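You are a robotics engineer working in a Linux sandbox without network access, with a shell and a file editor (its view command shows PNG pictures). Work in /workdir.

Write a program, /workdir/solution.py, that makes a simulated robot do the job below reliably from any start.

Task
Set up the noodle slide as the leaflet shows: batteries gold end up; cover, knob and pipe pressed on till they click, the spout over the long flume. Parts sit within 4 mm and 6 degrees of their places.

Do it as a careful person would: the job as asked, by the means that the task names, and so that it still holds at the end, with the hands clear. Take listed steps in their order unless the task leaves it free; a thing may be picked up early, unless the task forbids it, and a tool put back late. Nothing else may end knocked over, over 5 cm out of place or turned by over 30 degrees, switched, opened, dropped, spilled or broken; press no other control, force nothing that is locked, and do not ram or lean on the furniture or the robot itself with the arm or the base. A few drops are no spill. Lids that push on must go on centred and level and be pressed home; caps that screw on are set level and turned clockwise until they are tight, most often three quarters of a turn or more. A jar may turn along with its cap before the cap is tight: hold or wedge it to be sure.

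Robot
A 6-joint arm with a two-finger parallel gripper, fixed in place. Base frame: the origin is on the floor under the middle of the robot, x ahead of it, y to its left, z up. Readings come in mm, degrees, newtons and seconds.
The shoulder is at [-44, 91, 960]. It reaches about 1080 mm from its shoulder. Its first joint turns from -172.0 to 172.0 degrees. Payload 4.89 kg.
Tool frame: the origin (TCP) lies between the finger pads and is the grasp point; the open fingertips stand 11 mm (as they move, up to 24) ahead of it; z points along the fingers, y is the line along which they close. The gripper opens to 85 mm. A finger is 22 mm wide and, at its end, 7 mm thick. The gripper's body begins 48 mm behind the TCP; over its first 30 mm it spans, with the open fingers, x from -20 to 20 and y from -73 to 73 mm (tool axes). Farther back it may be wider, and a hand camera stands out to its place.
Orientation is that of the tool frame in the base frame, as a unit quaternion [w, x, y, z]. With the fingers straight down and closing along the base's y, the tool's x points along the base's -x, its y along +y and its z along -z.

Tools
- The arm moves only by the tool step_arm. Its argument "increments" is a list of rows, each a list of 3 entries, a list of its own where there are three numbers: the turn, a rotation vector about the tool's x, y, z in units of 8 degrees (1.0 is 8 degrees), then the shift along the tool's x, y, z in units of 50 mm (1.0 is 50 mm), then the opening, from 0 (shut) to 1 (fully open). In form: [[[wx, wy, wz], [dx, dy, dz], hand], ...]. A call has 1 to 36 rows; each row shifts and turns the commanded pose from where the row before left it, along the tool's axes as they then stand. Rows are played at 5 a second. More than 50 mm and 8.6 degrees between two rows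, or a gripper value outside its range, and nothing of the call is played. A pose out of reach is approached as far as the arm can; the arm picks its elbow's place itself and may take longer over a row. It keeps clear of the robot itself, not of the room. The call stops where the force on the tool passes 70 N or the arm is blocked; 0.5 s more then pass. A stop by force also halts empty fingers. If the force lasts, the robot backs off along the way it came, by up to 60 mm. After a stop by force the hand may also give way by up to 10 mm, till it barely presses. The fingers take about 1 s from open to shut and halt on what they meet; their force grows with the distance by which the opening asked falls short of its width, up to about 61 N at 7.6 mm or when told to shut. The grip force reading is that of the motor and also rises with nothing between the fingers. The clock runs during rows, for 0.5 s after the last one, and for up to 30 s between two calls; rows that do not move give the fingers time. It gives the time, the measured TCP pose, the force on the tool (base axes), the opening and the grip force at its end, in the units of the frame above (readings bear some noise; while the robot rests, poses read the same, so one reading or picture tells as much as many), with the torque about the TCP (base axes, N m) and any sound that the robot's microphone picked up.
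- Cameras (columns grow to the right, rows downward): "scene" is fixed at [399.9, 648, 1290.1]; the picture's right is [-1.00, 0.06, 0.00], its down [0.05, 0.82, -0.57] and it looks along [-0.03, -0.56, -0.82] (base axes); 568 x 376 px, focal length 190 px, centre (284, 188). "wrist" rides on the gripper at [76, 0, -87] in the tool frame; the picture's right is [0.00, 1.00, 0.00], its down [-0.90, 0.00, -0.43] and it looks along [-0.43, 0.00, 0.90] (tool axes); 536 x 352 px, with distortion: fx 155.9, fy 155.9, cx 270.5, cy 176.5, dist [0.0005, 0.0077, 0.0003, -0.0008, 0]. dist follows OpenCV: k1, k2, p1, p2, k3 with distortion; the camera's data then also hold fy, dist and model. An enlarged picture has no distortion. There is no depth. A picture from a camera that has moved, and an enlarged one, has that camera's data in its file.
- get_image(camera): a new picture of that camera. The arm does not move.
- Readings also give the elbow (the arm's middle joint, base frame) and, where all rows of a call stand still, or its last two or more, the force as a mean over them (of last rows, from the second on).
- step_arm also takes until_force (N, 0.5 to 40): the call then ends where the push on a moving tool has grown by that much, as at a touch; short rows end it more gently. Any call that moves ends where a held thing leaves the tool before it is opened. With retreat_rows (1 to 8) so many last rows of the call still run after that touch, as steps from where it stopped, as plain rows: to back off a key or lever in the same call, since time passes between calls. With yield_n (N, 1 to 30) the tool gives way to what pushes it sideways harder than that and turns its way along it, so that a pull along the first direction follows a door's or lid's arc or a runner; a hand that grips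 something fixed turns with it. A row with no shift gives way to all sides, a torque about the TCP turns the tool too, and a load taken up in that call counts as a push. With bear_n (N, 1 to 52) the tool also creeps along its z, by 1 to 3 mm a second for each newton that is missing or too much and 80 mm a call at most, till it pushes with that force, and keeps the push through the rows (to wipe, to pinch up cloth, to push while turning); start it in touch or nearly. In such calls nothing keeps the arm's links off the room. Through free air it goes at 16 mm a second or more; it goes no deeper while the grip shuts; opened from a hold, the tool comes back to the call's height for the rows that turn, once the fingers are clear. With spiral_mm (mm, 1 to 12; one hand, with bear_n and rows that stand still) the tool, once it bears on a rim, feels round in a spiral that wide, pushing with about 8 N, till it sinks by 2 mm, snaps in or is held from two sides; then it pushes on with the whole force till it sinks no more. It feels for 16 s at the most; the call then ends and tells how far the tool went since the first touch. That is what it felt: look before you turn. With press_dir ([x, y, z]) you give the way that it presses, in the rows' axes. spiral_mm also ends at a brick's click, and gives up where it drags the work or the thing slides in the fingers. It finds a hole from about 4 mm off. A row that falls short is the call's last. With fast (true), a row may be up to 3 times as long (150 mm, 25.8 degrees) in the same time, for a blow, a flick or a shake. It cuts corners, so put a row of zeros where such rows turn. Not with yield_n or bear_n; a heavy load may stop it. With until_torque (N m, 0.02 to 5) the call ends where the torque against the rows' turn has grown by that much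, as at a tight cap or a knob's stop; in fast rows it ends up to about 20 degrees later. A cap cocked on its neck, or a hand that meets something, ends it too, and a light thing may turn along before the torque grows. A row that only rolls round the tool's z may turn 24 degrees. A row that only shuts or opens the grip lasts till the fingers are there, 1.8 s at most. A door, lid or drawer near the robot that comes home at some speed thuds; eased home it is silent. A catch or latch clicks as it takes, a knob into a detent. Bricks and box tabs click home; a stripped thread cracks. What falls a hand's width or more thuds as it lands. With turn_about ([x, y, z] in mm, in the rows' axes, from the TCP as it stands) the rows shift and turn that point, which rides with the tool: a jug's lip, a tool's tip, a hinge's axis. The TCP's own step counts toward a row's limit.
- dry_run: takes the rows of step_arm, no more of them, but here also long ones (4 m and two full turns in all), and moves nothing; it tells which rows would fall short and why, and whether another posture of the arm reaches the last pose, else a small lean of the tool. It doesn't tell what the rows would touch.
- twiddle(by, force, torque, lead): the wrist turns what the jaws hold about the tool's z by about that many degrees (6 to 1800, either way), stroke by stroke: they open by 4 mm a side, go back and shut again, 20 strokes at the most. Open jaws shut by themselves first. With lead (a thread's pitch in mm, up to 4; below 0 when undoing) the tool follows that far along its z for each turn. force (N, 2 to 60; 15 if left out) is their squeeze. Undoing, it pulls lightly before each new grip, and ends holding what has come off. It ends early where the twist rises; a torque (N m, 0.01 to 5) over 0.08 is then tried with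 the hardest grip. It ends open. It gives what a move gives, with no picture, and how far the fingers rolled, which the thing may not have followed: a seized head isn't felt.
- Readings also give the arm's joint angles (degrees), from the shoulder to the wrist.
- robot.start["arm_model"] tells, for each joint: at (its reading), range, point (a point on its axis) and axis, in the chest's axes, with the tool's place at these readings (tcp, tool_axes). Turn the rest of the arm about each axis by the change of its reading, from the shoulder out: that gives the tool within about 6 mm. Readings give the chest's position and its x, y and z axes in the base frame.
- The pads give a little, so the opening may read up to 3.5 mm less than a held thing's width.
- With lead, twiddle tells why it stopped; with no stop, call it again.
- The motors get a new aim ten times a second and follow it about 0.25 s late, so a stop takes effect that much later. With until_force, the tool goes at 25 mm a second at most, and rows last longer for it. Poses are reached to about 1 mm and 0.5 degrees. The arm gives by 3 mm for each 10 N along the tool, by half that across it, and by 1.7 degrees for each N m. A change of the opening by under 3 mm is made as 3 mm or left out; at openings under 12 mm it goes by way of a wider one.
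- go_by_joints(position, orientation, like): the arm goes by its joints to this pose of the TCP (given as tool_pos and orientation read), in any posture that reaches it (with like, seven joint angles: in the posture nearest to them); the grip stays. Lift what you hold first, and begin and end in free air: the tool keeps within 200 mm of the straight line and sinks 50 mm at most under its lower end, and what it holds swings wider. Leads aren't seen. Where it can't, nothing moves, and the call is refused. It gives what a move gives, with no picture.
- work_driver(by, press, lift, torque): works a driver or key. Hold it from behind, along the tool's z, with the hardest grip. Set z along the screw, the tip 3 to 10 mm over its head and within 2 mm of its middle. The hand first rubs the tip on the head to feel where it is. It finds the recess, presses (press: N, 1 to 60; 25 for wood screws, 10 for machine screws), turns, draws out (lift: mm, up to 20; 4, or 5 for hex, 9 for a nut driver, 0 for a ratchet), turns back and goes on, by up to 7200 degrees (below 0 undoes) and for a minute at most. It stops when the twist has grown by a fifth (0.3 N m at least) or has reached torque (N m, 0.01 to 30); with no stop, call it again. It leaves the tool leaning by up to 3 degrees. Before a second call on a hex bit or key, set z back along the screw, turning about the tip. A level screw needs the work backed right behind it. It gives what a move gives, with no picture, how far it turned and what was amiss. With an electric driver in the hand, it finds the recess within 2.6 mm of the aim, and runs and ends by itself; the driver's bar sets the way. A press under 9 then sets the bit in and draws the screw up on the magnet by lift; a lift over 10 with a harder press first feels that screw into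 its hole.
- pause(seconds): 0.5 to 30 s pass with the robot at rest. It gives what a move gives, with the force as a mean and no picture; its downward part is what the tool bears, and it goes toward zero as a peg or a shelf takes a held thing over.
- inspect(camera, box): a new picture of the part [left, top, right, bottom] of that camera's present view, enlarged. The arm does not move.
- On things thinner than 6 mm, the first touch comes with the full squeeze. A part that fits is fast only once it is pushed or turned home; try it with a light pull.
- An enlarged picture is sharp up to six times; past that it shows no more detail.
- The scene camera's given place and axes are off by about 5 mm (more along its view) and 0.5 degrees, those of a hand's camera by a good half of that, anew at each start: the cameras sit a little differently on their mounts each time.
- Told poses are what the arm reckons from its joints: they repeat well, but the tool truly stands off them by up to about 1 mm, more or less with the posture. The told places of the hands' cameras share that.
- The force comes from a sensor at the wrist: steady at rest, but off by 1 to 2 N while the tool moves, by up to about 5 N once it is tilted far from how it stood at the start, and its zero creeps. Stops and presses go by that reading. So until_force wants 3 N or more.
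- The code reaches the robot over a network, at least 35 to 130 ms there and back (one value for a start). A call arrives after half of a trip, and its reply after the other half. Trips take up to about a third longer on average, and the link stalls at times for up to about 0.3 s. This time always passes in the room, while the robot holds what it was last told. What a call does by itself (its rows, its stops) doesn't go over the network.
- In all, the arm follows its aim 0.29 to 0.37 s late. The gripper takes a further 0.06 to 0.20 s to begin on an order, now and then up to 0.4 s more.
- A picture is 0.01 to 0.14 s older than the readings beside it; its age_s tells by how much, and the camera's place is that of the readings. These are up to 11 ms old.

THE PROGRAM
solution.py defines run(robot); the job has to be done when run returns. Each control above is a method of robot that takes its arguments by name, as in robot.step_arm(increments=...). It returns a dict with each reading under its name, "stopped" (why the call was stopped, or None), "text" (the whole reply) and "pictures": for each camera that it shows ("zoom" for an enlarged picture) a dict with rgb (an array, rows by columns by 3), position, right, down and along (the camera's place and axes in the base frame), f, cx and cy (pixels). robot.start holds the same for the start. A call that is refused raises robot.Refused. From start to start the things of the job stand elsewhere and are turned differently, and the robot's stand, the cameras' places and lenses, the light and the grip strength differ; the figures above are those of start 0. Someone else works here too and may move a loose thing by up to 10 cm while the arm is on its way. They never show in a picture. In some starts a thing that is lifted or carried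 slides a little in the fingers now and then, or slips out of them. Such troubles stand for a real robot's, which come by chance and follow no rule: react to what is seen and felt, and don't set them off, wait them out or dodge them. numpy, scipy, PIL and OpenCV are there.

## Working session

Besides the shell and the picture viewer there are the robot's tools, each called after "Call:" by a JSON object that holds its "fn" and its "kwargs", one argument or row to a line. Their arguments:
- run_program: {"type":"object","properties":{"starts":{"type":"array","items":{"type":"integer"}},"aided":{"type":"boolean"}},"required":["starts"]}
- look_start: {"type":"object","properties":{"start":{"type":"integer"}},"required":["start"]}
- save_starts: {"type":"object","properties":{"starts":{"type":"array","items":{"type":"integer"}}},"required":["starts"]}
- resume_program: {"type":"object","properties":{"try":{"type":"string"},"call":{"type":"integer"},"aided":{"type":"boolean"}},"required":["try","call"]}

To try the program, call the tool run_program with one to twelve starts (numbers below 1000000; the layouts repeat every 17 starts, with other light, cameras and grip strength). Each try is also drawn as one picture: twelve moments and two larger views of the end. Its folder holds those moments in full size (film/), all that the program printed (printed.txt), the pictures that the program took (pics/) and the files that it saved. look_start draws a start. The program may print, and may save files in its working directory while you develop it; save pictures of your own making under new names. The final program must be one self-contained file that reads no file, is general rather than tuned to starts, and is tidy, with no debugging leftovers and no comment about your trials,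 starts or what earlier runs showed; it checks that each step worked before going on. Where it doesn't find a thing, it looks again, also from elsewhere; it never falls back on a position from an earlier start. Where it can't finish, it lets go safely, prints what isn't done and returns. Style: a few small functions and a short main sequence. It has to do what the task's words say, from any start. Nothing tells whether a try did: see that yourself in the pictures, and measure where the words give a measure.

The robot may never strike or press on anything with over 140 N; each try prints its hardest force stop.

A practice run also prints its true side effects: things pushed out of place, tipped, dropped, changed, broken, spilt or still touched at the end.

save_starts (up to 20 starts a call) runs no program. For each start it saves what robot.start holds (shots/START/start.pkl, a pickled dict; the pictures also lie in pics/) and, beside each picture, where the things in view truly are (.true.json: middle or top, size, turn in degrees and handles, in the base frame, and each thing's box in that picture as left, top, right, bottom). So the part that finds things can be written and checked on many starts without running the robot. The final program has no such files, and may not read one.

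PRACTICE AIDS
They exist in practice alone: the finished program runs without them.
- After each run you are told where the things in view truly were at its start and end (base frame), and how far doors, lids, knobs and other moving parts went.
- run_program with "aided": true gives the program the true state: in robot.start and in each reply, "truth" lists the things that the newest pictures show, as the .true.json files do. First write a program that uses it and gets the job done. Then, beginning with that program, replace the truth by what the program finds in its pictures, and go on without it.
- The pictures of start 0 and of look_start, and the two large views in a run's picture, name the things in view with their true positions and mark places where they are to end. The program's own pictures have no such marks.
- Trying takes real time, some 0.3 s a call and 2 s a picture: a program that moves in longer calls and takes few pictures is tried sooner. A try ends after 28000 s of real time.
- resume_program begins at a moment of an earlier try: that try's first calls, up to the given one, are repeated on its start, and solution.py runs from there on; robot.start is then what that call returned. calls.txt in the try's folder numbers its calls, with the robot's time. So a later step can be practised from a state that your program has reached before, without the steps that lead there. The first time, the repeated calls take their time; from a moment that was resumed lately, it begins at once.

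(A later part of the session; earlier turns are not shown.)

```bash
cd /workdir; cat dev/p8_job.py
```

```text
# ---------------------------------------------------------------- choosing grasps and places

HOVER = 50


@dataclass
class Grasp:
    """Hold is the tool's pose in the part's frame, and slant its angle to the part's axis."""
    hold: np.ndarray
    width: float
    slant: float
    cost: float


@cache
def grasps(kind):
    found = []
    for pinch, slant, share in product(kind.pinches, range(-135, 136, 15), (1, .5, .1)):
        hold = backed(pinch.frame @ pitch(slant) @ DOWN, fingertip(pinch.width) - pinch.depth * share)
        found.append(Grasp(hold, pinch.width, abs(slant), pinch.cost + 4 * (1 - share)))
    return found


class Planner:
    """Weighs grasps and places for one part while nothing moves. A cost is infinite where the hand doesn't fit."""

    def __init__(self, room, part):
        self.room, self.part, self.rooms = room, part, {}

    def room_at(self, tool, width):
        """The cost of coming to a pose with open fingers, or of leaving it, and the best opening for that."""
        key = (tool.round(2) + 0).tobytes(), width
        if key not in self.rooms:
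            options = [(np.inf, width)]
            if reachable(tool) and reachable(backed(tool, HOVER)):
                for play in (10, 6, 3.5):
                    opening = min(width + 2 * play, FULL_OPENING)
                    stages = [(0, opening), (0, width), (HOVER / 2, opening), (HOVER, opening)]
                    gap = min(self.room.hand_clearance(backed(tool, back), w, self.part) for back, w in stages)
                    if gap > 1.2:
                        options.append((.3 * (10 - play) + max(0, 7 - gap) ** 2 / 6 + (roll_of(tool) / 130) ** 2, opening))
                    if gap > 7 or gap < -8:
                        break
            self.rooms[key] = min(options)
        return self.rooms[key]

    def fits_hand(self, grasp):
        skin = apply(inverse(grasp.hold), self.part.kind.shape.skin)
        stages = [(0, grasp.width + 5), (0, grasp.width + 20), (15, grasp.width + 12), (30, grasp.width + 12)]
        return all(gap_between(skin + UP * back, hand_boxes(min(w, FULL_OPENING))) > .5 for back, w in stages)

    @cached_property
    def seats(self):
        return [self.room.base @ self.part.seat @ spin(turn) for turn in self.part.kind.spins]

    @cached_property
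    def free_spots(self):
        """Points on the board with room for the part, the roomy and near ones first."""
        room, shape = self.room, self.part.kind.shape
        half, near = length(shape.corners[:, :2]).max(), self.part.middle if self.part.hold is None else room.arm.tool[:3, 3]
        box = np.array([[(-half, -half, 32), (half, half, 200)]])
        spots = [room.board @ pose((x, y, 0)) for x in range(-400, 401, 40) for y in range(-120, 121, 40)
                 if max(abs(x) - 440, abs(y) - 165) < -min(half, 50) - 20]
        low = box - [(0, 0, 30), (0, 0, 0)]
        skins = np.vstack([apply(T, thing.skin[::3]) for thing, T in room.things(self.part)])
        gaps = [gap_between(apply(inverse(T), skins), low, 60) for T in spots]
        costs = [length(T[:3, 3] - near) / 100 + (60 - gap) / 20 for T, gap in zip(spots, gaps)]
        return [spots[i][:3, 3] for i in np.argsort(costs) if gaps[i] > 12]

    def to_seat(self, hold, width):
        """The cost, goal and opening for seating the part with this hold."""
        if lean_of(self.seats[0] @ hold) > 33:
            return np.inf, None, width
        lift = UP * (self.part.kind.lead + 15)
        goals = [goal for goal in self.seats if reachable(shifted(goal @ hold, lift))]
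        options = [(*self.room_at(goal @ hold, width), goal) for goal in goals]
        cost, opening, goal = min(options, key=lambda option: option[0], default=(np.inf, width, None))
        return cost, goal, opening

    def to_spot(self, hold, width):
        """The same for a free spot, where the part stands upright if the hold allows that, and else lies."""
        attitude = np.eye(4)
        if lean_of(hold) > 80:
            attitude = min((pose(turn=hold[:3, 1] * turn) for turn in (-90, 90)), key=lambda T: lean_of(T @ hold))
            attitude = shifted(attitude, -UP * apply(attitude, self.part.kind.shape.corners)[:, 2].min())
        outward = heading((attitude @ hold)[:3, 2])
        for rank, spot in enumerate(self.free_spots[:40]):
            for turn in (0, 30, -30, 60, -60, 180):
                goal = pose(spot) @ spin(heading(spot - WAIST) - outward + turn) @ attitude
                cost, opening = self.room_at(goal @ hold, width)
                if cost < 6 + rank / 5 and reachable(shifted(goal @ hold, UP * 40)):
                    return cost + rank / 20, goal, opening
        return np.inf, None, width

    def best_grasp(self, options, onward):
        """The cheapest of the (cost, grasp) options together with what follows it, and its opening."""
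        best, tried = (np.inf, None, None), 0
        for cost, grasp in sorted(options, key=lambda option: option[0]):
            if cost >= best[0] or tried > (40 if best[1] else 150):
                break
            extra, opening = self.room_at(self.part.pose @ grasp.hold, grasp.width)
            if cost + extra < best[0] and self.fits_hand(grasp):
                tried += 1
                total = cost + extra + onward(grasp.hold, grasp.width)[0]
                best = min(best, (total, grasp, opening), key=lambda option: option[0])
        return best[1:]

    def grasp(self):
        """A grasp that can seat the part, or else one that can set it down better, and its opening."""
        every = grasps(self.part.kind)
        leans = lean_of(self.part.pose @ np.array([grasp.hold for grasp in every]))
        handy = [(grasp, lean) for grasp, lean in zip(every, leans) if lean < 58]
        grasp, opening = self.best_grasp([(g.cost + (lean / 15) ** 2 + g.slant / 4, g) for g, lean in handy
                                          if g.slant <= 30], self.to_seat)
        if grasp is None:
            grasp, opening = self.best_grasp([(g.cost + (lean / 25) ** 2 + (g.slant / 25) ** 2, g) for g, lean in handy],
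                                             self.to_spot)
        if grasp is None:
            raise Trouble(f"no room to grip the {self.part.kind.name}")
        return grasp, opening


# ---------------------------------------------------------------- handling

def pick(room, part):
    arm, kind = room.arm, part.kind
    grasp, arm.asked = Planner(room, part).grasp()
    room.travel(backed(part.pose @ grasp.hold, HOVER))
    views = [arm.view(part.middle, kind.shape.radius + 15)]
    found = fitted(kind.shape, part.pose, views, room.screens(part), 4, (3, 3, .1, .1, .1, 3))
    if found.share < SURE or length(apply(found.pose, kind.shape.middle) - part.middle) > 4:
        raise Trouble(f"the {kind.name} has moved")
    part.pose = found.pose
    tool = part.pose @ grasp.hold
    arm.move(backed(tool, HOVER - 10))
    opening = arm.asked
    if not arm.feel(tool, 6, 5):
        arm.grip(grasp.width - kind.squeeze)
        if abs(arm.opening - grasp.width + 1) < 3.5:
            part.pose, part.hold, part.has_clicked = None, inverse(part.pose) @ arm.tool, False
            return arm.move(*way(arm.tool, within_reach(shifted(arm.tool, UP * (kind.lead + 15))), 10))
    withdraw(arm, opening)
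    raise Trouble(f"the fingers missed the {kind.name}")


def withdraw(arm, opening):
    arm.grip(opening)
    arm.move(*way(arm.tool, backed(arm.tool, HOVER), 12))


def measure_hold(room, part):
    """Measures how the part lies in the fingers, between which it can slide and swing."""
    arm, shape = room.arm, part.kind.shape
    expected, screens = arm.tool @ inverse(part.hold), room.screens(part)
    views = [arm.view(apply(expected, shape.middle), shape.radius + 15)]
    options = views, screens, 6, (3, .5, 3, .5, 2, .5), arm.tool[:3, :3]
    found = fitted(shape, expected, *options)
    if found.share < .65:
        pads, across, along = apply(arm.tool, (0, 0, 12)), arm.tool[:3, 1], arm.tool[:3, 2]
        starts = [shifted(turned(expected, across * swing, pads), along * slide)
                  for swing in (-24, -12, -5, 0, 5, 12, 24) for slide in (0, 7)]
        other = max((fitted(shape, T, *options) for T in starts), key=lambda found: found.worth)
        found = other if other.share > found.share + .08 else found
    if found.share > SURE:
        part.hold = inverse(found.pose) @ arm.tool
    return found.share > SURE


def lower(room, part, goal, lead):
    """Lowers the held part onto its goal, feeling round if it meets a rim. Tells whether it got there."""
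    arm = room.arm

    def height():
        return (arm.tool @ inverse(part.hold))[2, 3] - goal[2, 3] - 2 * part.kind.clicks

    arm.move(shifted(goal @ part.hold, UP * (lead + 8)))
    arm.feel(shifted(goal @ part.hold, UP * -6))
    if 2 < height() < lead - 5:
        arm.feel(shifted(goal @ part.hold, UP * -6), 6)
    if lead and height() > 2.5:
        arm.feel_round()
    return height() < 3.5


def release(room, part, opening):
    part.pose, part.hold = room.arm.tool @ inverse(part.hold), None
    withdraw(room.arm, opening)


def deliver(room, part, may_seat):
    """Takes the held part to its seat, or to a free spot if it has to be gripped anew."""
    arm, goal, is_seat = room.arm, None, False
    for _ in range(4):
        planner, hovered = Planner(room, part), goal
        cost, goal, opening = planner.to_seat(part.hold, arm.opening) if may_seat else (np.inf, None, 0)
        is_seat = cost < np.inf
        if not is_seat:
            cost, goal, opening = planner.to_spot(part.hold, arm.opening)
        if cost == np.inf:
            raise Trouble(f"no room to set the {part.kind.name} down")
        if hovered is not None and length(goal[:3, 3] - hovered[:3, 3]) < 60:
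            break
        room.travel(shifted(goal @ part.hold, UP * (part.kind.lead * is_seat + 20)))
        if not measure_hold(room, part):
            raise Trouble(f"the {part.kind.name} isn't to be seen in the fingers")
        if is_seat and not check_base(room, [arm.view(goal[:3, 3], 130)]):
            may_seat = False
    clicks, above = arm.clicks, arm.tool
    if not lower(room, part, goal, part.kind.lead * is_seat):
        arm.move(*way(arm.tool, above, 10))
        raise Trouble(f"the {part.kind.name} doesn't go down into its place")
    part.has_clicked = is_seat and arm.clicks > clicks
    release(room, part, opening)


def press_home(room, part):
    """Presses on the part with the shut fingers, harder and harder and with no push to the side, till it clicks."""
    arm = room.arm
    top = apply(part.pose, UP * part.kind.shape.corners[:, 2].max())
    tools = [pose(top + UP * fingertip(0)) @ spin(turn) @ DOWN for turn in range(0, 360, 30)]
    tool = max(filter(reachable, tools), key=lambda T: room.hand_clearance(T, 0, part) - abs(roll_of(T)) / 50)
    arm.grip(0)
    room.travel(backed(tool, 25))
    arm.move(backed(tool, 6))
    unloaded, clicks = arm.force, arm.clicks
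    arm.feel(backed(tool, -4))
    for push in range(8, 62, 4):
        arm.rest()
        if arm.clicks > clicks:
            break
        excess = arm.force - unloaded - UP * push
        arm.play([shifted(arm.tool, np.clip(excess * (.1, .1, .25), -2.5, 2.5))])
    arm.move(*way(arm.tool, backed(tool, 45), 8))
    part.has_clicked = arm.clicks > clicks


def recover(room):
    """After a trouble: notes a part that has left the fingers."""
    arm, part = room.arm, room.held
    if part:
        arm.rest()
        is_pinched = any(abs(arm.opening - pinch.width + 1) < 3.5 for pinch in part.kind.pinches)
        if not (is_pinched and (arm.opening > 8 or measure_hold(room, part))):
            part.lose(arm.tool[:3, 3].copy())
            withdraw(arm, arm.opening + 20)


def let_go(room):
    """Sets a held part down on a free spot or, failing that, right where it is."""
    try:
        if room.held:
            deliver(room, room.held, may_seat=False)
    except Trouble:
        recover(room)
        if room.held:
            room.arm.feel(shifted(room.arm.tool, UP * -300))
            release(room, room.held, room.arm.opening + 20)


def choose(room, name, seat, turn):
    """The part for a seat: one that is on it already, or else those of its kind in turn."""
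    find_lost(room)
    spare = sorted((p for p in room.parts if p.kind.name == name and p not in room.installed), key=lambda p: p.middle[0])
    near = [p for p in spare if length((p.middle - (room.base @ seat)[:3, 3])[:2]) < 25]
    part = near[0] if near else spare[turn % len(spare)]
    part.seat = seat
    return part


def install(room, name, seat):
    """Does one step of the leaflet, and repeats what went wrong till the part is seen in its seat."""
    troubles = 0
    for _ in range(16):
        part = room.held or choose(room, name, seat, troubles // 3)
        try:
            if room.held:
                deliver(room, part, may_seat=troubles % 3 != 2)
                continue
            locate(room, part, troubles)
            if is_seated(room, part) and part.kind.clicks and not part.has_clicked:
                press_home(room, part)
                if part.has_clicked:
                    continue
            elif is_seated(room, part):
                return room.installed.append(part)
            pick(room, part)
        except Trouble as trouble:
            print(f"{name}: {trouble}")
            troubles += 1
            recover(room)
    raise Trouble(f"the {name} couldn't be put in its place")


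def open_steps(room):
    return [(name, seat) for name, seat in STEPS if not any(part.seat is seat for part in room.installed)]


def run(robot):
    room = Room(robot)
    try:
        calibrate(room)
        for _ in range(2 * len(STEPS)):
            if not open_steps(room):
                review(room)
            if not open_steps(room):
                return print("The noodle slide is set up.")
            install(room, *open_steps(room)[0])
        raise Trouble("parts keep leaving their places")
    except Trouble as trouble:
        print(f"Stopped, as {trouble}. Not done: {', '.join(name for name, _ in open_steps(room))}.")
        let_go(room)
```

```bash
cd /workdir; cat dev/p7_look.py; cat dev/z_debug.py
```

```text
# ---------------------------------------------------------------- looking

SURE, NEW_FIND = .38, .45
SIGHT = pitch(8) @ DOWN @ pose(-CAMERA[:3, 3])
CLOSE_LOOKS = [(-60, 55), (0, 85), (60, 55)]


def ray(azimuth, slope):
    return (spin(azimuth) @ pitch(slope))[:3, 0]


def sighting(point, direction, distance, yaw):
    """The tool's pose at which the camera looks along a direction at a point, past the fingers."""
    return pose(point - direction * distance, turn_onto(-UP, direction)) @ spin(yaw) @ SIGHT


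def viewpoint(room, point, wanted, roll, distance, taken):
    """The free pose from which the camera sees the point most nearly as wanted, and otherwise than before."""
    directions = [wanted] + [ray(azimuth, slope) for azimuth in range(0, 360, 20) for slope in (80, 68, 56, 44)]
    directions = [d for d in directions if all(angle_between(d, point - view.camera[:3, 3]) > 20 for view in taken)]
    options = [(angle_between(d, wanted) / 10 + 4 * abs(far - 1) + abs(yaw) / 40, d, distance * far, roll + yaw)
               for d, far, yaw in product(directions, (1, .8, 1.25, 1.6), (0, -40, 40))]
    for _, direction, far, yaw in sorted(options, key=lambda option: option[0]):
        tool = sighting(point, direction, far, yaw)
        if reachable(tool) and room.hand_clearance(tool, FULL_OPENING) > 25:
            return tool
    raise Trouble("no place to look from")


def look(room, point, half, looks, distance, rolls=repeat(0)):
    """Views of a point, one for each (azimuth, slope) of the looks."""
    views = []
    room.arm.asked = FULL_OPENING
    for (azimuth, slope), roll in zip(looks, rolls):
        room.travel(viewpoint(room, point, ray(azimuth, slope), roll, distance, views))
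        views.append(room.arm.view(point, half))
    return views


def varied(looks, attempt):
    """The looks as they are at first, and from other sides at later attempts."""
    return [(azimuth + (0, 35, -35)[attempt % 3], slope - 8 * (attempt % 2)) for azimuth, slope in looks]


def spot_base(room):
    """Finds the base from high above, and takes the board to lie under it."""
    arm = room.arm
    for ahead, aside in [(600, 200), (600, -100), (600, 450), (750, 200), (480, 200)]:
        around = np.array([ahead, aside, 745.])
        high = within_reach(sighting(around, ray(0, 78), 500, 0))
        arm.move(within_reach(shifted(arm.tool, UP * max(0, high[2, 3] - arm.tool[2, 3]))), high)
        views = [arm.view(around, 330)]
        best = max((fitted(BASE, T, views, NO_SCREENS, 8, LEVEL) for T in search_base(views, around, 350)),
                   key=lambda found: found.worth)
        if best.share > SURE:
            room.base, room.board = best.pose, pose(best.pose[:3, 3]) @ spin(-90)
            return views
    raise Trouble("the base isn't to be seen")


def calibrate(room):
    """Measures the base, and with it how the camera truly sits on the hand."""
    views = spot_base(room)
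    for attempt in range(3):
        looks = varied([(0, 45), (70, 55), (150, 75), (0, 85), (-120, 75), (-70, 55), (-10, 65)], attempt)
        views += look(room, room.base[:3, 3] + UP * 20, 150, looks, 340, (0, 50, 110, 0, -110, -50, 0))
        for reach in (12, 3):
            room.base = fit(BASE, room.base, views, NO_SCREENS, reach, LEVEL, calibrate=True)
        if match(BASE, room.base, views, NO_SCREENS).share > .55:
            room.arm.mount = inverse(views[0].told) @ views[0].camera
            return
        views = spot_base(room)
    raise Trouble("the base can't be measured")


def survey(room, attempt):
    """Views of the whole board, which is measured in them."""
    views = []
    for station, along in enumerate((440, 220, 0, -220, -460)):
        looks = varied([(0, 88), (0, 58)], attempt)[::(-1) ** station]
        views += look(room, apply(room.board, (along, -25, 10)), 240, looks, 430)
    board = fitted(BOARD, search_board(views, room.base), views, room.screens(), 8, STANDING)
    if board.share > SURE:
        room.board = board.pose
    return views


def upright(room, T):
    """The nearest pose at which a part stands on the board or, beside that, on the table."""
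    x, y, z = apply(inverse(room.board), T[:3, 3])
    rise = -z - BOARD_THICKNESS * (abs(x) > 440 or abs(y) > 165)
    return shifted(turned(T, turn_onto(T[:3, 2], UP), T[:3, 3]), UP * rise)


def is_standing(room, shape, T):
    return tilt_of(T) < 400 / shape.radius and abs(upright(room, T)[2, 3] - T[2, 3]) < 4.5


def settled(room, part, T, views, screens, reach):
    """The match near a pose, at which the part can rest: standing if it nearly does, a flume on both its feet."""
    shape, views = part.kind.shape, best_views(views, apply(T, part.kind.shape.middle))
    if shape in (SHORT_FLUME, LONG_FLUME) and tilt_of(T) < 35:
        T = turned(T, T[:3, 0] * -heading(T[2, 2:0:-1]), apply(T, UP * 48))
        T = fit(shape, T, views, screens, reach, (20, 20, 20, .01, 20, 20), T[:3, :3])
    else:
        T = fit(shape, T, views, screens, reach)
    if is_standing(room, shape, T):
        return fitted(shape, upright(room, T), views, screens, 3, STANDING)
    return match(shape, T, views, screens)


def best_match(room, part, views, box, expected=()):
    """The best match for a part within a box of the board's frame, or None. Standing upright is likeliest."""
    kind, screens = part.kind, room.screens(part)
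    others = KDTree(np.vstack([apply(T, shape.skin) for shape, T in room.things(part)]))

    def worth(found):
        is_taken = (others.query(apply(found.pose, kind.shape.skin[::7]))[0] < 2.5).mean() > .35
        return found.worth + .05 * found.lines * is_standing(room, kind.shape, found.pose) - 1e4 * is_taken

    known = room.screens(part, kind.colours)
    starts = [*expected, *guesses(kind, views, room.board @ pose(box[0]), box[1] - box[0], known)]
    starts += [fit(kind.shape, upright(room, T), best_views(views, T[:3, 3]), screens, 10, STANDING)
               for T in starts if tilt_of(T) < 10]
    best = max((settled(room, part, T, views, screens, 8) for T in starts), key=worth, default=None)
    for _ in range(3):
        if best is None or kind.spins == ANY_TURN and is_standing(room, kind.shape, best.pose):
            break
        rival = max((settled(room, part, T, views, screens, 5) for T in look_alikes(kind, best.pose)), key=worth)
        if worth(rival) < worth(best) + .01 * best.lines:
            break
        best = rival
    return best if best and best.share > NEW_FIND and worth(best) > 0 else None


def box_round(room, point, half):
    x, y, _ = apply(inverse(room.board), point)
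    return np.array([(x - half, y - half, -BOARD_THICKNESS), (x + half, y + half, 220)])


def find_lost(room):
    """Looks for the lost parts, near their traces and over the whole board in turn."""
    for attempt in range(6):
        if not room.lost:
            return
        trace = room.lost[0].trace
        if attempt % 2 == 0 and trace is not None:
            around = np.r_[trace[:2], room.board[2, 3] + 25]
            views, box = look(room, around, 180, varied(CLOSE_LOOKS, attempt // 2), 380), box_round(room, around, 200)
        else:
            views, box = survey(room, attempt), PARTS_SPACE[0]
        check_others(room, views)
        for part in room.lost:
            found = best_match(room, part, views, box)
            part.pose = found and found.pose
    if room.lost:
        raise Trouble(f"the {room.lost[0].kind.name} isn't to be found")


def check_others(room, views, but=None):
    """Measures the loose parts in view again; those that aren't where they were count as lost."""
    for part in room.parts:
        if part.pose is None or part is but or part in room.installed:
            continue
        showing = best_views(views, part.middle)
        if len(showing) > 1 and match(part.kind.shape, part.pose, showing, room.screens(part)).share < SURE:
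            found = settled(room, part, part.pose, showing, room.screens(part), 6)
            if found.share > SURE:
                part.pose = found.pose
            elif found.lines > part.kind.shape.radius * 3:
                part.lose(part.middle)


def check_base(room, views):
    """Measures the base again, and searches for it if it isn't where it was. Tells whether it was."""
    found = fitted(BASE, room.base, views, room.screens(BASE), 4, (8, 8, .7, .01, .01, 3))
    if found.share > SURE:
        room.shift_base(found.pose)
    return found.share > SURE


def find_base(room):
    for attempt in range(3):
        views = look(room, room.base[:3, 3], 240, varied(CLOSE_LOOKS, attempt), 450)
        starts = [room.base, *search_base(views, room.base[:3, 3], 130)]
        best = max((fitted(BASE, T, views, NO_SCREENS, 8, LEVEL) for T in starts), key=lambda found: found.worth)
        if best.share > .3:
            room.shift_base(best.pose)
            if check_base(room, views):
                return
    raise Trouble("the base isn't to be found")


def misfit(room, part):
    """How far a part is off its seat, in mm and in degrees."""
    error = inverse(room.base @ part.seat) @ part.pose
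    twist = 0 if part.kind.spins == ANY_TURN else min(abs(wrapped(heading(error[:3, 0]) - s)) for s in part.kind.spins)
    middle = (0, 0, part.kind.shape.middle[2])
    return length(apply(error, middle) - middle), max(tilt_of(error), twist)


def is_seated(room, part):
    distance, angle = misfit(room, part)
    return distance < 3 and angle < 3.5


def locate(room, part, attempt):
    """Measures a part from close by, and checks what lies round it."""
    find_lost(room)
    shape, is_on_base = part.kind.shape, misfit(room, part)[0] < 30
    half = shape.radius + (50 if is_on_base else 100)
    views = look(room, part.middle, half, varied(CLOSE_LOOKS, attempt), max(280, 2.2 * half))
    if is_on_base and not check_base(room, views):
        find_base(room)
        raise Trouble("the base has been moved")
    check_others(room, views, part)
    found = fitted(shape, part.pose, views, room.screens(part), 4, (5, 5, 5, 4, 4, 4))
    if not (is_on_base and found.share > SURE):
        found = best_match(room, part, views, box_round(room, part.middle, 60), [part.pose])
    if found is None:
        part.lose(part.middle)
    else:
        part.pose = found.pose
    if room.lost:
        raise Trouble(f"the {room.lost[0].kind.name} isn't where it was")


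def review(room):
    """Looks the whole slide over. A part that is in plain view but not in its seat no longer counts as installed."""
    views = look(room, room.base[:3, 3] + UP * 60, 170, [(-60, 50), (0, 85), (60, 50), (0, 45)], 380)
    if not check_base(room, views):
        find_base(room)
        return review(room)
    for part in list(room.installed):
        found = fitted(part.kind.shape, part.pose, views, room.screens(part), 4, (5, 5, 5, 4, 4, 4))
        if found.lines > 3 * part.kind.shape.radius:
            part.pose = found.pose
            if found.share < SURE or not is_seated(room, part):
                room.installed.remove(part)


# ---- development logging
import pickle, time, traceback
_LOG=[]; _R={}; _SHOT=[]
def _t(): return '%4.0f'%_R.get('t',0)
def _f(T): return None if T is None else (T[:3,3].round(1).tolist(), 'yaw %.1f tilt %.1f'%(heading(T[:3,0]),tilt_of(T)))
import re
def log(*a): _LOG.append(re.sub(r"np\.\w+\((.*?)\)|np\.|'|, None",r'\1',' '.join(map(str,(_t(),'c%d'%_R.get('n',0),*a)))))
_note=Arm.note
def note(s,rep):
    _note(s,rep); _R['t']=rep['t']; _R['n']=_R.get('n',-1)+1; _R['rep']=rep
    if rep.get('heard'): log('   heard',rep['heard'],'F',rep['force'])
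    if rep.get('stopped') and 'changed by as much' not in rep['stopped']: log('   stop',rep['stopped'],rep.get('the tool went since the first touch',''))
    if 'short' in rep['text'] and 'flume' not in rep['text']: log('   TEXT',rep['text'][:200])
Arm.note=note
_view=Arm.view
def view(s,p,h):
    insp=s.robot.inspect; got={}
    class R:
        def inspect(_,**k): got['r']=insp(**k); return got['r']
    r=s.robot; s.robot=R()
    try: v=_view(s,p,h)
    finally: s.robot=r
    _R.setdefault('truth',[]).extend(got['r'].get('truth') or []); _R['n']+=1; z=dict(got['r']['pictures']['zoom']); z['rgb']=cv2.imencode('.jpg',z['rgb'],[cv2.IMWRITE_JPEG_QUALITY,97,cv2.IMWRITE_JPEG_SAMPLING_FACTOR,cv2.IMWRITE_JPEG_SAMPLING_FACTOR_444])[1]
    room=_R['room']
    z.update(T=s.tool,w=s.opening,mount=s.mount,cast=s.cast,tag=_R.get('tag'),t=_R['t'],state=(room.base,room.board,[(q.kind.name,q.pose,q.hold,q.seat,q in room.installed) for q in room.parts]))
    _R['v']=v; v.i=len(_SHOT); _SHOT.append(z); return v
Arm.view=view
def _wrap(name,after):
    f=globals()[name]
    def g(*a,**k):
        old=_R.get('tag'); t0=time.process_time(); n0=len(_SHOT)
        if name in('locate','pick','measure_hold','deliver','survey','review','calibrate','find_lost'): _R['tag']=name+' '+(a[1].kind.name if len(a)>1 and isinstance(a[1],Part) else '')
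        try: r=f(*a,**k)
        finally: _R['tag']=old
        m=after(r,*a,**k)
        if m: log(name,m,'[%.0fs v%d]'%(time.process_time()-t0,n0)); 
        return r
    globals()[name]=g
_fitted=fitted
def fitted(*a):
    r=_fitted(*a); _R['last']=r; return r
def _sh(): return 'share %.2f'%_R['last'].share
_wrap('calibrate',lambda r,room:(_f(room.base),room.arm.mount[:3,3].round(1)))
_wrap('best_match',lambda r,room,p,*a:(p.kind.name,r and (round(r.share,2),apply(r.pose,p.kind.shape.middle).round(1).tolist(),_f(r.pose)[1])))
_wrap('locate',lambda r,room,p,*a:(p.kind.name,_sh(),np.round(misfit(room,p),1).tolist()))
_wrap('pick',lambda r,room,p:(p.kind.name,_sh(),'lean %.0f slant %.0f roll %.0f w %.1f'%(lean_of(room.arm.tool),lean_of(p.hold),roll_of(room.arm.tool),room.arm.opening),_R.__setitem__('hold',p.hold)))
_wrap('measure_hold',lambda r,room,p:(r,'share %.2f'%match(p.kind.shape,room.arm.tool@inverse(p.hold),[_R['v']],room.screens(p)).share,(inverse(_R['hold'])@p.hold)[:3,3].round(1).tolist(),turn_of(inverse(_R['hold'])@p.hold).round(1).tolist()))
_wrap('check_base',lambda r,room,v:(r,_sh(),_f(room.base)))
_wrap('lower',lambda r,room,p,goal,lead:(r,lead,((room.arm.tool@inverse(p.hold))[:3,3]-goal[:3,3]).round(1).tolist(),'lean %.0f'%lean_of(room.arm.tool)))
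_wrap('review',lambda r,room:[(p.kind.name[:8],np.round(misfit(room,p),1).tolist(),p in room.installed) for p in room.parts])
_feel=Arm.feel
def feel(s,goal,*a):
    r=_feel(s,goal,*a)
    if r and (_R.get('tag') or '').startswith('deliver'): log('   touch at %.1f'%(s.tool[2,3]-goal[2,3]-6),'F',s.force.round(0).tolist())
    return r
Arm.feel=feel
_wrap('press_home',lambda r,room,p:(p.kind.name,p.has_clicked))
_print=print
def print(*a): log('!!!',*a); _print(_t(),*a)
_init=Room.__init__
def init(s,r): _R['room']=s; _init(s,r)
Room.__init__=init
_run=run
def run(robot):
    try: _run(robot)
    except Exception: log(traceback.format_exc()); _print(traceback.format_exc()[-700:])
    finally:
        open('log.txt','w').write('\n'.join(_LOG)+'\n'); pickle.dump(_SHOT,open('views.pkl','wb')); _print('cpu %.0f, %d pictures'%(time.process_time(),len(_SHOT)))
```

```bash
cd /workdir; cat dev/p4_vision.py dev/p5_search.py
```

```text
# ---------------------------------------------------------------- pictures

def ramp(x, zero, one):
    return np.clip((x - zero) / (one - zero), 0, 1)


def colour_chances(rgb, cast):
    """For each pixel, how well it suits each colour, from 0 to 1. Glare may hide gold or lime."""
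    clipped = ramp(rgb.max(2), 235, 255)
    hue, sat, value = cv2.split(cv2.cvtColor(rgb / 255 / cast ** (1 - clipped[..., None]), cv2.COLOR_RGB2HSV))

    def hued(low, high, soft, pale):
        off = abs(wrapped(hue - (low + high) / 2)) - (high - low) / 2
        return ramp(off, soft, 0) * ramp(sat, pale, pale + .12) * ramp(value, .03, .08)

    plain, glare = ramp(sat, .32, .2), ramp(value, .76, .88) * ramp(sat, .3, .2) * .5
    gold = hued(43 - 7 * ramp(sat, .3, .5), 56 + 5 * clipped, 5, .1)
    lime = hued(63 - 4 * clipped, 82, 6, .12)
    return np.stack([plain, plain * ramp(value, .2, .55), hued(-10, 9, 4, .28), np.maximum(gold, glare),
                     np.maximum(lime, glare * .6), hued(90, 130, 10, .15), hued(215, 260, 20, .14), hued(14, 30, 6, .1)])


def colour_cast(rgb):
    """The tint of the picture's grey and white things."""
    pixels = rgb.reshape(-1, 3).astype(np.float32)
    top = pixels.max(1)
    plain = pixels[(pixels.min(1) > .75 * top) & (top > 80) & (top < 245)]
    return np.median(plain / plain.mean(1, keepdims=True), 0) if len(plain) > 1000 else np.ones(3, np.float32)


class View:
    """An enlarged picture of the hand's camera, with the hand as it stood."""

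    def __init__(self, picture, tool, opening, mount, cast):
        self.rgb = cv2.GaussianBlur(picture["rgb"].astype(np.float32), (0, 0), .7)
        self.colours = colour_chances(self.rgb, cast)
        self.focal, self.centre = picture["f"], np.array([picture["cx"], picture["cy"]]) - .5
        self.size = np.array(self.rgb.shape[1::-1])
        axes = np.array([picture["right"], picture["down"], picture["along"]]).T
        self.told = pose(picture["position"], Rotation.from_matrix(axes).as_rotvec(degrees=True))
        self.camera = self.told @ mount
        self.tool = tool
        fingers = Shape([block(GREY, *box.T) for box in finger_boxes(opening)])
        self.fingers = apply(tool, fingers.corners)[fingers.faces]
        self.free = np.ones(self.rgb.shape[:2], np.float32)
        for box in box_corners(finger_boxes(opening)):
            cv2.fillConvexPoly(self.free, cv2.convexHull(self.project(apply(tool, box))[0].astype(np.int32)), 0)

    def project(self, points):
        local = apply(inverse(self.camera), points)
        depth = np.maximum(local[..., 2], 1)
        return local[..., :2] / depth[..., None] * self.focal + self.centre, depth

    def shows(self, pixels, margin=0):
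        return ((pixels >= margin) & (pixels <= self.size - 1 - margin)).all(-1)

    def scale(self, point):
        """Pixels to a mm at this point."""
        return self.focal / self.project(point)[1]

    def on_plane(self, image, corner, counts, grain):
        """An image of this view as it falls on a plane; rows run along the corner's x and columns along its y."""
        lens = np.array([[self.focal, 0, self.centre[0]], [0, self.focal, self.centre[1]], [0, 0, 1]])
        warp = lens @ (inverse(self.camera) @ corner)[:3, [1, 0, 3]] * (grain, grain, 1)
        return cv2.warpPerspective(image, warp, (counts[1], counts[0]), flags=cv2.INTER_LINEAR | cv2.WARP_INVERSE_MAP)


def sample(image, pixels):
    """The image's values at these pixels; 0 outside it."""
    flat = np.asarray(pixels, np.float32).reshape(-1, 2)
    grid = np.pad(flat, ((0, -len(flat) % 256 or 256), (0, 0))).reshape(-1, 256, 2)
    values = cv2.remap(image, grid, None, cv2.INTER_LINEAR).reshape(-1, *image.shape[2:])
    return values[:len(flat)].reshape(*pixels.shape[:-1], *image.shape[2:])


# ---------------------------------------------------------------- fitting a model to the edges in pictures

def cross2(a, b):
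    return a[..., 0] * b[..., 1] - a[..., 1] * b[..., 0]


def hidden(view, points, triangles):
    """Which of the points lie behind one of the triangles."""
    if not len(points):
        return np.zeros(0, bool)
    pixels, depth = view.project(points)
    corners, away = view.project(triangles)
    area = cross2(corners[:, 1] - corners[:, 0], corners[:, 2] - corners[:, 0])
    near = (area < -.05) & (away.min(1) > 5) & (away.min(1) < depth.max())
    near &= (corners.max(1) > pixels.min(0)).all(1) & (corners.min(1) < pixels.max(0)).all(1)
    a, b = corners[near][:, [1, 2, 0]], corners[near][:, [2, 0, 1]]
    lines = np.stack([a[..., 1] - b[..., 1], b[..., 0] - a[..., 0], cross2(a, b)]) / area[near, None]
    spots = np.c_[pixels, np.ones(len(pixels))].astype(np.float32)
    share = [spots @ lines[..., k].astype(np.float32) for k in range(3)]
    nearness = spots @ (lines / away[near]).sum(2).astype(np.float32)
    covered = np.minimum(np.minimum(share[0], share[1]), share[2]) >= 0
    return (covered & (nearness > 1 / np.maximum(depth[:, None] - .8, .1))).any(1)


@dataclass
class Outline:
    """Points on the lines that a model shows in a view."""
    points: np.ndarray
    normals: np.ndarray
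    colours: np.ndarray
    is_border: np.ndarray
    spacing: float


def outline(shape, T, view, screens, count=220):
    """The model's visible lines, with the points in the model's frame. Screens are triangles that may hide it."""
    corners = apply(T, shape.corners)
    pixels = view.project(corners)[0]
    faces = pixels[shape.faces]
    facing = cross2(faces[:, 1] - faces[:, 0], faces[:, 2] - faces[:, 0]) < 0
    ends, sides, crease = shape.edges
    border = (facing[sides[:, 0]] != facing[sides[:, 1]]) | (sides[:, 0] == sides[:, 1]) & facing[sides[:, 0]]
    drawn = np.flatnonzero(border | crease & facing[sides].any(1))
    inside = np.clip(pixels, 0, view.size)
    spans = length(inside[ends[drawn, 1]] - inside[ends[drawn, 0]])
    spans = np.where(spans > 0, length(pixels[ends[drawn, 1]] - pixels[ends[drawn, 0]]), 0).clip(1e-6, 1500)
    spacing = max(3, spans.sum() / count)
    marks = np.arange(1, spans.sum(), spacing)
    which = np.searchsorted(np.cumsum(spans), marks)
    share, edge = ((np.cumsum(spans)[which] - marks) / spans[which])[:, None], drawn[which]
    points = shape.corners[ends[edge, 0]] * share + shape.corners[ends[edge, 1]] * (1 - share)
    seen = view.shows(view.project(apply(T, points))[0], 4)
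    seen[seen] = ~hidden(view, apply(T, points[seen]), np.r_[corners[shape.faces], view.fingers, screens])
    points, edge = points[seen], edge[seen]
    along = pixels[ends[edge, 1]] - pixels[ends[edge, 0]]
    face = np.where(facing[sides[edge, 0]], sides[edge, 0], sides[edge, 1])
    normals = along[:, ::-1] * (1, -1) / length(along)[:, None]
    normals *= np.where(((pixels[ends[edge, 0]] - faces[face].mean(1)) * normals).sum(1) < 0, -1, 1)[:, None]
    return Outline(points, normals, shape.face_colours[face], border[edge], spacing)


def nearest_edges(view, lines, pixels, reach):
    """For each outline point: how far along its normal the picture has a fitting edge, and how sure that is."""
    steps = np.arange(-int(reach) - 3, int(reach) + 3.1, .5)
    probes = pixels[:, None] + steps[:, None] * lines.normals[:, None]
    aside = (lines.normals[:, ::-1] * (1.5, -1.5))[:, None]
    profile = sum(sample(view.rgb, probes + k * aside) for k in (-1, 0, 1)) / 3
    slope = length(profile[:, 2:] - profile[:, :-2]) / (profile.max((1, 2))[:, None] + 60) * 230
    own = np.zeros(probes.shape[:2])
    for colour in np.unique(lines.colours):
        own[lines.colours == colour] = sample(view.colours[colour], probes[lines.colours == colour])
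    before, peak, after = slope[:, 2:-4], slope[:, 3:-3], slope[:, 4:-2]
    within, beyond = own[:, :-8], own[:, 8:]
    suits = (.1 + .9 * within) * np.where(lines.is_border[:, None], 1 - .6 * beyond, .6)
    sure = ramp(peak, 1.5, 8) * (peak >= before) * (peak >= after) * view.shows(probes[:, 4:-4], 2)
    best = np.argmax(sure * suits * peak ** .25 * np.exp(-(steps[4:-4] / reach) ** 2), 1)
    row = np.arange(len(pixels))
    a, b, c = before[row, best], peak[row, best], after[row, best]
    offset = steps[4:-4][best] + np.clip((a - c) / np.minimum(a - 2 * b + c, -1e-6), -1, 1) / 4
    return offset, sure[row, best] * (.2 + .8 * ramp(within[row, best], 0, .65))


def edge_terms(shape, T, view, lines, reach):
    """The gaps between outline and edges in mm, their weights, and how they change with the model's pose and the
    camera's. The model turns about its middle."""
    points = apply(T, lines.points)
    pixels, depth = view.project(points)
    scale = view.focal / depth
    offset, weight = nearest_edges(view, lines, pixels, max(2, reach * scale.mean()))
    across = np.c_[lines.normals, -((pixels - view.centre) * lines.normals).sum(1) / view.focal]
    pull = across @ view.camera[:3, :3].T
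    by_model = np.c_[pull, np.radians(np.cross(points - apply(T, shape.middle), pull))]
    by_camera = -np.c_[across, np.radians(np.cross(apply(inverse(view.camera), points), across))]
    return offset / scale, weight, np.c_[by_model, by_camera], 1 / scale


NO_SCREENS = np.zeros((0, 3, 3))
FREE, LEVEL, STANDING = (20, 20, 20, 20, 20, 20), (30, 30, 30, .01, .01, 20), (20, 20, .01, .01, .01, 20)


def fit(shape, T, views, screens, reach=6, slack=FREE, axes=np.eye(3), calibrate=False):
    """Moves the model onto the edges in the views. Slack tells how far it's expected to shift along the axes and
    to turn about them. With calibrate, the camera's place on the hand is adjusted as well."""
    start = T
    spread = np.r_[slack, np.array([8, 8, 8, 1, 1, 1]) * (1 if calibrate else 1e-6)]
    frames = block_diag(axes, axes, np.eye(6))
    stiffness = frames @ np.diag(spread ** -2) @ frames.T
    for turn, span in enumerate(np.geomspace(reach, .8, 4 + int(reach / 1.5))):
        if turn % 2 == 0:
            outlines = [(view, outline(shape, T, view, screens)) for view in views]
        terms = [edge_terms(shape, T, view, lines, span) for view, lines in outlines if len(lines.points)]
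        if not terms:
            break
        gap, weight, change, grain = (np.concatenate(column) for column in zip(*terms))
        gone = np.r_[apply(T, shape.middle) - apply(start, shape.middle), turn_of(T @ inverse(start)), np.zeros(6)]
        step = np.zeros(12)
        for _ in range(5):
            trust = weight / (1 + ((gap - change @ step) / (.25 * span + .3 * grain)) ** 2) / (.6 + 2 * grain) ** 2
            step = np.linalg.solve(change.T @ (change * trust[:, None]) + stiffness,
                                   change.T @ (trust * gap) - stiffness @ gone)
        T = shifted(turned(T, step[3:6], apply(T, shape.middle)), step[:3])
        for view in views if calibrate else ():
            view.camera = view.camera @ pose(step[6:9], step[9:])
    return T


@dataclass
class Match:
    """How well a model suits the views at a pose: the length of its visible lines and the share of them that lies on
    edges, its visible area and the share of that which has the right colour."""
    pose: np.ndarray
    lines: float
    on_edges: float
    area: float
    in_colour: float

    @property
    def worth(self):
        return self.lines * (self.on_edges - .4) + self.area * (self.in_colour - .6) / 8

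    @property
    def share(self):
        return self.on_edges * ramp(self.in_colour, .2, .62)


def colour_terms(shape, T, view, screens):
    """The model's visible area, and how much of that has the right colour."""
    middles, areas, colours = shape.patches
    points = apply(T, middles)
    toward = view.camera[:3, 3] - points
    seen = (areas @ T[:3, :3].T * toward).sum(1) / length(toward)
    pixels = view.project(points)[0]
    shown = (seen > 0) & view.shows(pixels)
    shown[shown] = ~hidden(view, points[shown], np.r_[apply(T, shape.corners)[shape.faces], view.fingers, screens])
    column, row = pixels[shown].round().astype(int).T
    return seen[shown].sum(), seen[shown] @ view.colours[colours[shown], row, column]


def match(shape, T, views, screens):
    sums = np.full(4, 1e-6)
    for view in views:
        lines = outline(shape, T, view, screens)
        if len(lines.points):
            gap, weight, _, grain = edge_terms(shape, T, view, lines, 1)
            spans = lines.spacing * grain * np.where(lines.is_border, 1, .35)
            found = spans @ (weight * ramp(abs(gap), .5 + 1.6 * grain, .3 + .7 * grain))
            sums += spans.sum(), found, *colour_terms(shape, T, view, screens)
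    count = max(len(views), 1)
    return Match(T, sums[0] / count, sums[1] / (sums[0] + 1), sums[2] / count, sums[3] / (sums[2] + 1))


def fitted(shape, T, views, screens, *options):
    return match(shape, fit(shape, T, views, screens, *options), views, screens)


# ---------------------------------------------------------------- searching

GRAIN = 5.


def match_flat(views, image_of, around, reach, pattern, half, yaws, grain):
    """Where a pattern, given as a function of x and y, suits the level plane through a point: for each yaw the best
    score and pose, best first."""
    corner, counts = pose(around - (reach + half, reach + half, 0)), [int(2 * (reach + half) / grain)] * 2
    seen = sum(view.on_plane(np.dstack([image_of(view) * view.free, view.free]), corner, counts, grain) for view in views)
    image = seen[..., 0] / (seen[..., 1] + .01)
    steps = np.arange(-half, half + .1, grain)
    patch = np.stack(np.meshgrid(steps, steps, [0.], indexing="ij"), -1)[:, :, 0]
    found = []
    for yaw in yaws:
        template = pattern(*apply(spin(-yaw), patch)[..., :2].transpose(2, 0, 1)).astype(np.float32)
        scores = cv2.matchTemplate(image, template / template.clip(0).sum(), cv2.TM_CCORR)
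        at = np.array(np.unravel_index(scores.argmax(), scores.shape)) * grain - reach
        found.append((scores.max(), pose(around + (*at, 0)) @ spin(yaw)))
    return sorted(found, key=lambda entry: -entry[0])


def ring_pattern(x, y):
    rings = [(BASIN_RING, 49), (CUP_RINGS[0], 26), (CUP_RINGS[1], 26)]
    off = np.min([abs(np.hypot(x - cx, y - cy) - radius) for (cx, cy), radius in rings], 0)
    return np.exp(-(off / 4) ** 2) - np.exp(-(off / 12) ** 2) / 3


def board_pattern(x, y):
    outside = np.maximum(abs(x) - 440, abs(y) - 165)
    return -np.sign(outside) * (abs(outside) < 25)


def search_base(views, around, reach):
    """Poses at which the base's three white rings suit the views, best first."""
    found = [entry for rise in (0, -20, 20)
             for entry in match_flat(views, lambda view: view.rgb.min(2) / 255, around + UP * (20 + rise), reach,
                                     ring_pattern, 200, range(0, 360, 3), 2.5)[:3]]
    return [shifted(T, (0, 0, -19.6)) for _, T in sorted(found, key=lambda entry: -entry[0])]


def search_board(views, base):
    """The pose of the board under the base, with its y pointing away from the robot."""
    _, T = match_flat(views, lambda view: view.colours[WOOD], base[:3, 3], 300, board_pattern, 500,
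                      range(-130, -50, 2), 5)[0]
    return T


@cache
def attitudes(kind):
    """For each way in which a part may lie: the turn, points of each of its colours and points beside it, all
    taken from its middle, and the height of that middle over what it rests on."""
    skins = [Shape([p for p in kind.shape.pieces if p.colour == colour]).skin for colour in kind.colours]
    middle, some = kind.shape.skin.mean(0), np.random.default_rng(0).permutation
    found = []
    for tilt, roll in kind.lies:
        lie = pitch(tilt) @ spin(roll)
        skin = apply(lie, kind.shape.skin - middle)
        footprint = np.ones((80, 80), bool)
        footprint[tuple(np.round(skin[:, :2] / 4 + 40).astype(int).T)] = False
        away = ndimage.distance_transform_edt(footprint) * 4
        beside = (np.argwhere((away > 6) & (away < 12)) - 40) * 4
        beside = beside[np.argsort(heading(beside.T))[np.arange(42) * len(beside) // 42]]
        beside = np.c_[beside, np.full(42, np.quantile(skin[:, 2], .7))]
        own = [apply(lie, some(points)[:60 // len(skins)] - middle) for points in skins]
        turns = 1 if kind.spins == ANY_TURN and tilt % 180 == 0 else int(np.clip(kind.shape.radius / 2.5, 18, 45))
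        for yaw in np.arange(turns) * 360 / turns:
            found.append((spin(yaw) @ lie @ pose(-middle), [apply(spin(yaw), points) for points in own],
                          apply(spin(yaw), beside), -np.quantile(skin[:, 2], .15), tilt > 0))
    return found


def colour_shares(views, colours, corner, counts, known):
    """For each colour and each cell of a grid: the share of the views that show this colour there. What the known
    triangles cover isn't counted."""
    total = np.zeros((*counts, len(colours) + 1), np.float32)
    for view in views:
        free = np.ones_like(view.free)
        for triangle in view.project(known)[0].round().astype(np.int32):
            cv2.fillConvexPoly(free, triangle, 0)
        free = cv2.erode(free, np.ones((5, 5))) * view.free
        brightness = view.rgb.min(2) / 255 if colours == (WHITE,) else 1
        image = np.dstack([*(view.colours[list(colours)] * brightness * free), free])
        for layer in range(counts[2]):
            total[:, :, layer] += view.on_plane(image, corner @ pose(UP * layer * GRAIN), counts, GRAIN)
    return np.moveaxis(total[..., :-1] / np.maximum(total[..., -1:] + .3, 2), -1, 0)


def guesses(kind, views, corner, size, known, count=8):
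    """Poses in a box on the table at which a part's colours stand out, on the whole or against every side."""
    pad = int(kind.shape.radius / GRAIN) + 8
    shares = colour_shares(views, kind.colours, corner, (np.array(size) / GRAIN).astype(int), known)
    shares = np.pad(shares, [(0, 0), (pad, pad), (pad, pad), (pad, pad)])
    either = shares.sum(0)
    strides = np.array([either.shape[1] * either.shape[2], either.shape[2], 1])
    nearby = ndimage.uniform_filter(either, 3)
    cells = np.random.default_rng(0).permutation(np.argwhere(nearby > .45 * nearby.max()))
    heights, found = (cells[:, 2] - pad) * GRAIN, ([], [])

    def at(grid, anchors, points):
        return grid.ravel()[(anchors @ strides)[:, None] + np.round(points / GRAIN).astype(int) @ strides]

    for turn, own, beside, height, is_tipped in attitudes(kind):
        anchors = cells[(heights > height - 3) & (heights < height + 60)][:6000]
        inside = sum(at(grid, anchors, points).mean(1) for grid, points in zip(shares, own)) / len(own)
        inside -= .02 * is_tipped + .004 * np.maximum((anchors[:, 2] - pad) * GRAIN - height - 28, 0)
        sides = at(either, anchors, beside).reshape(-1, 6, 7).mean(2)
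        for score, entries in zip((inside - sides.mean(1), inside - sides.max(1)), found):
            entries += [(score[best], corner @ shifted(turn, (anchors[best] - pad) * GRAIN))
                        for best in np.argsort(-score)[:30]]
    return [T for entries in found if entries for T in distinct(kind.shape, entries, count)]


def distinct(shape, entries, count):
    """Of the (score, pose) entries, the best poses that differ clearly from each other."""
    scores, poses = map(np.array, zip(*entries))
    marks = poses[:, :3] @ np.c_[shape.skin[::len(shape.skin) // 8], np.ones(len(shape.skin))[::len(shape.skin) // 8]].T
    left, chosen = scores > scores.max() - .4, []
    while left.any() and len(chosen) < count:
        best = np.flatnonzero(left)[scores[left].argmax()]
        chosen.append(poses[best])
        left &= np.linalg.norm(marks - marks[best], axis=1).mean(1) > 10 + .15 * shape.radius
    return chosen


def look_alikes(kind, T):
    """Other poses at which a part shows much the same outline."""
    shape, middle = kind.shape, apply(T, kind.shape.middle)
    if kind.spins == ANY_TURN:
        lies = [spin(heading(T[:3, 2]) + turn) @ pitch(90) for turn in range(0, 360, 30)] + [DOWN]
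        return [pose(middle) @ lie @ pose(-shape.middle) for lie in lies]
    axis, core = T[:3, np.ptp(shape.corners, axis=0).argmax()], apply(T, shape.pieces[0].corners.mean(0))
    return [*(turned(T, axis * angle, core) for angle in range(30, 360, 30)), turned(T, UP * 180, middle),
            shifted(T, axis * 4.5), shifted(T, axis * -4.5)]


def best_views(views, point, count=4):
    """The views that show a point largest."""
    showing = [view for view in views if sample(view.free, view.project(point)[0][None])[0] > .5]
    return sorted(showing, key=lambda view: -view.scale(point))[:count]
```

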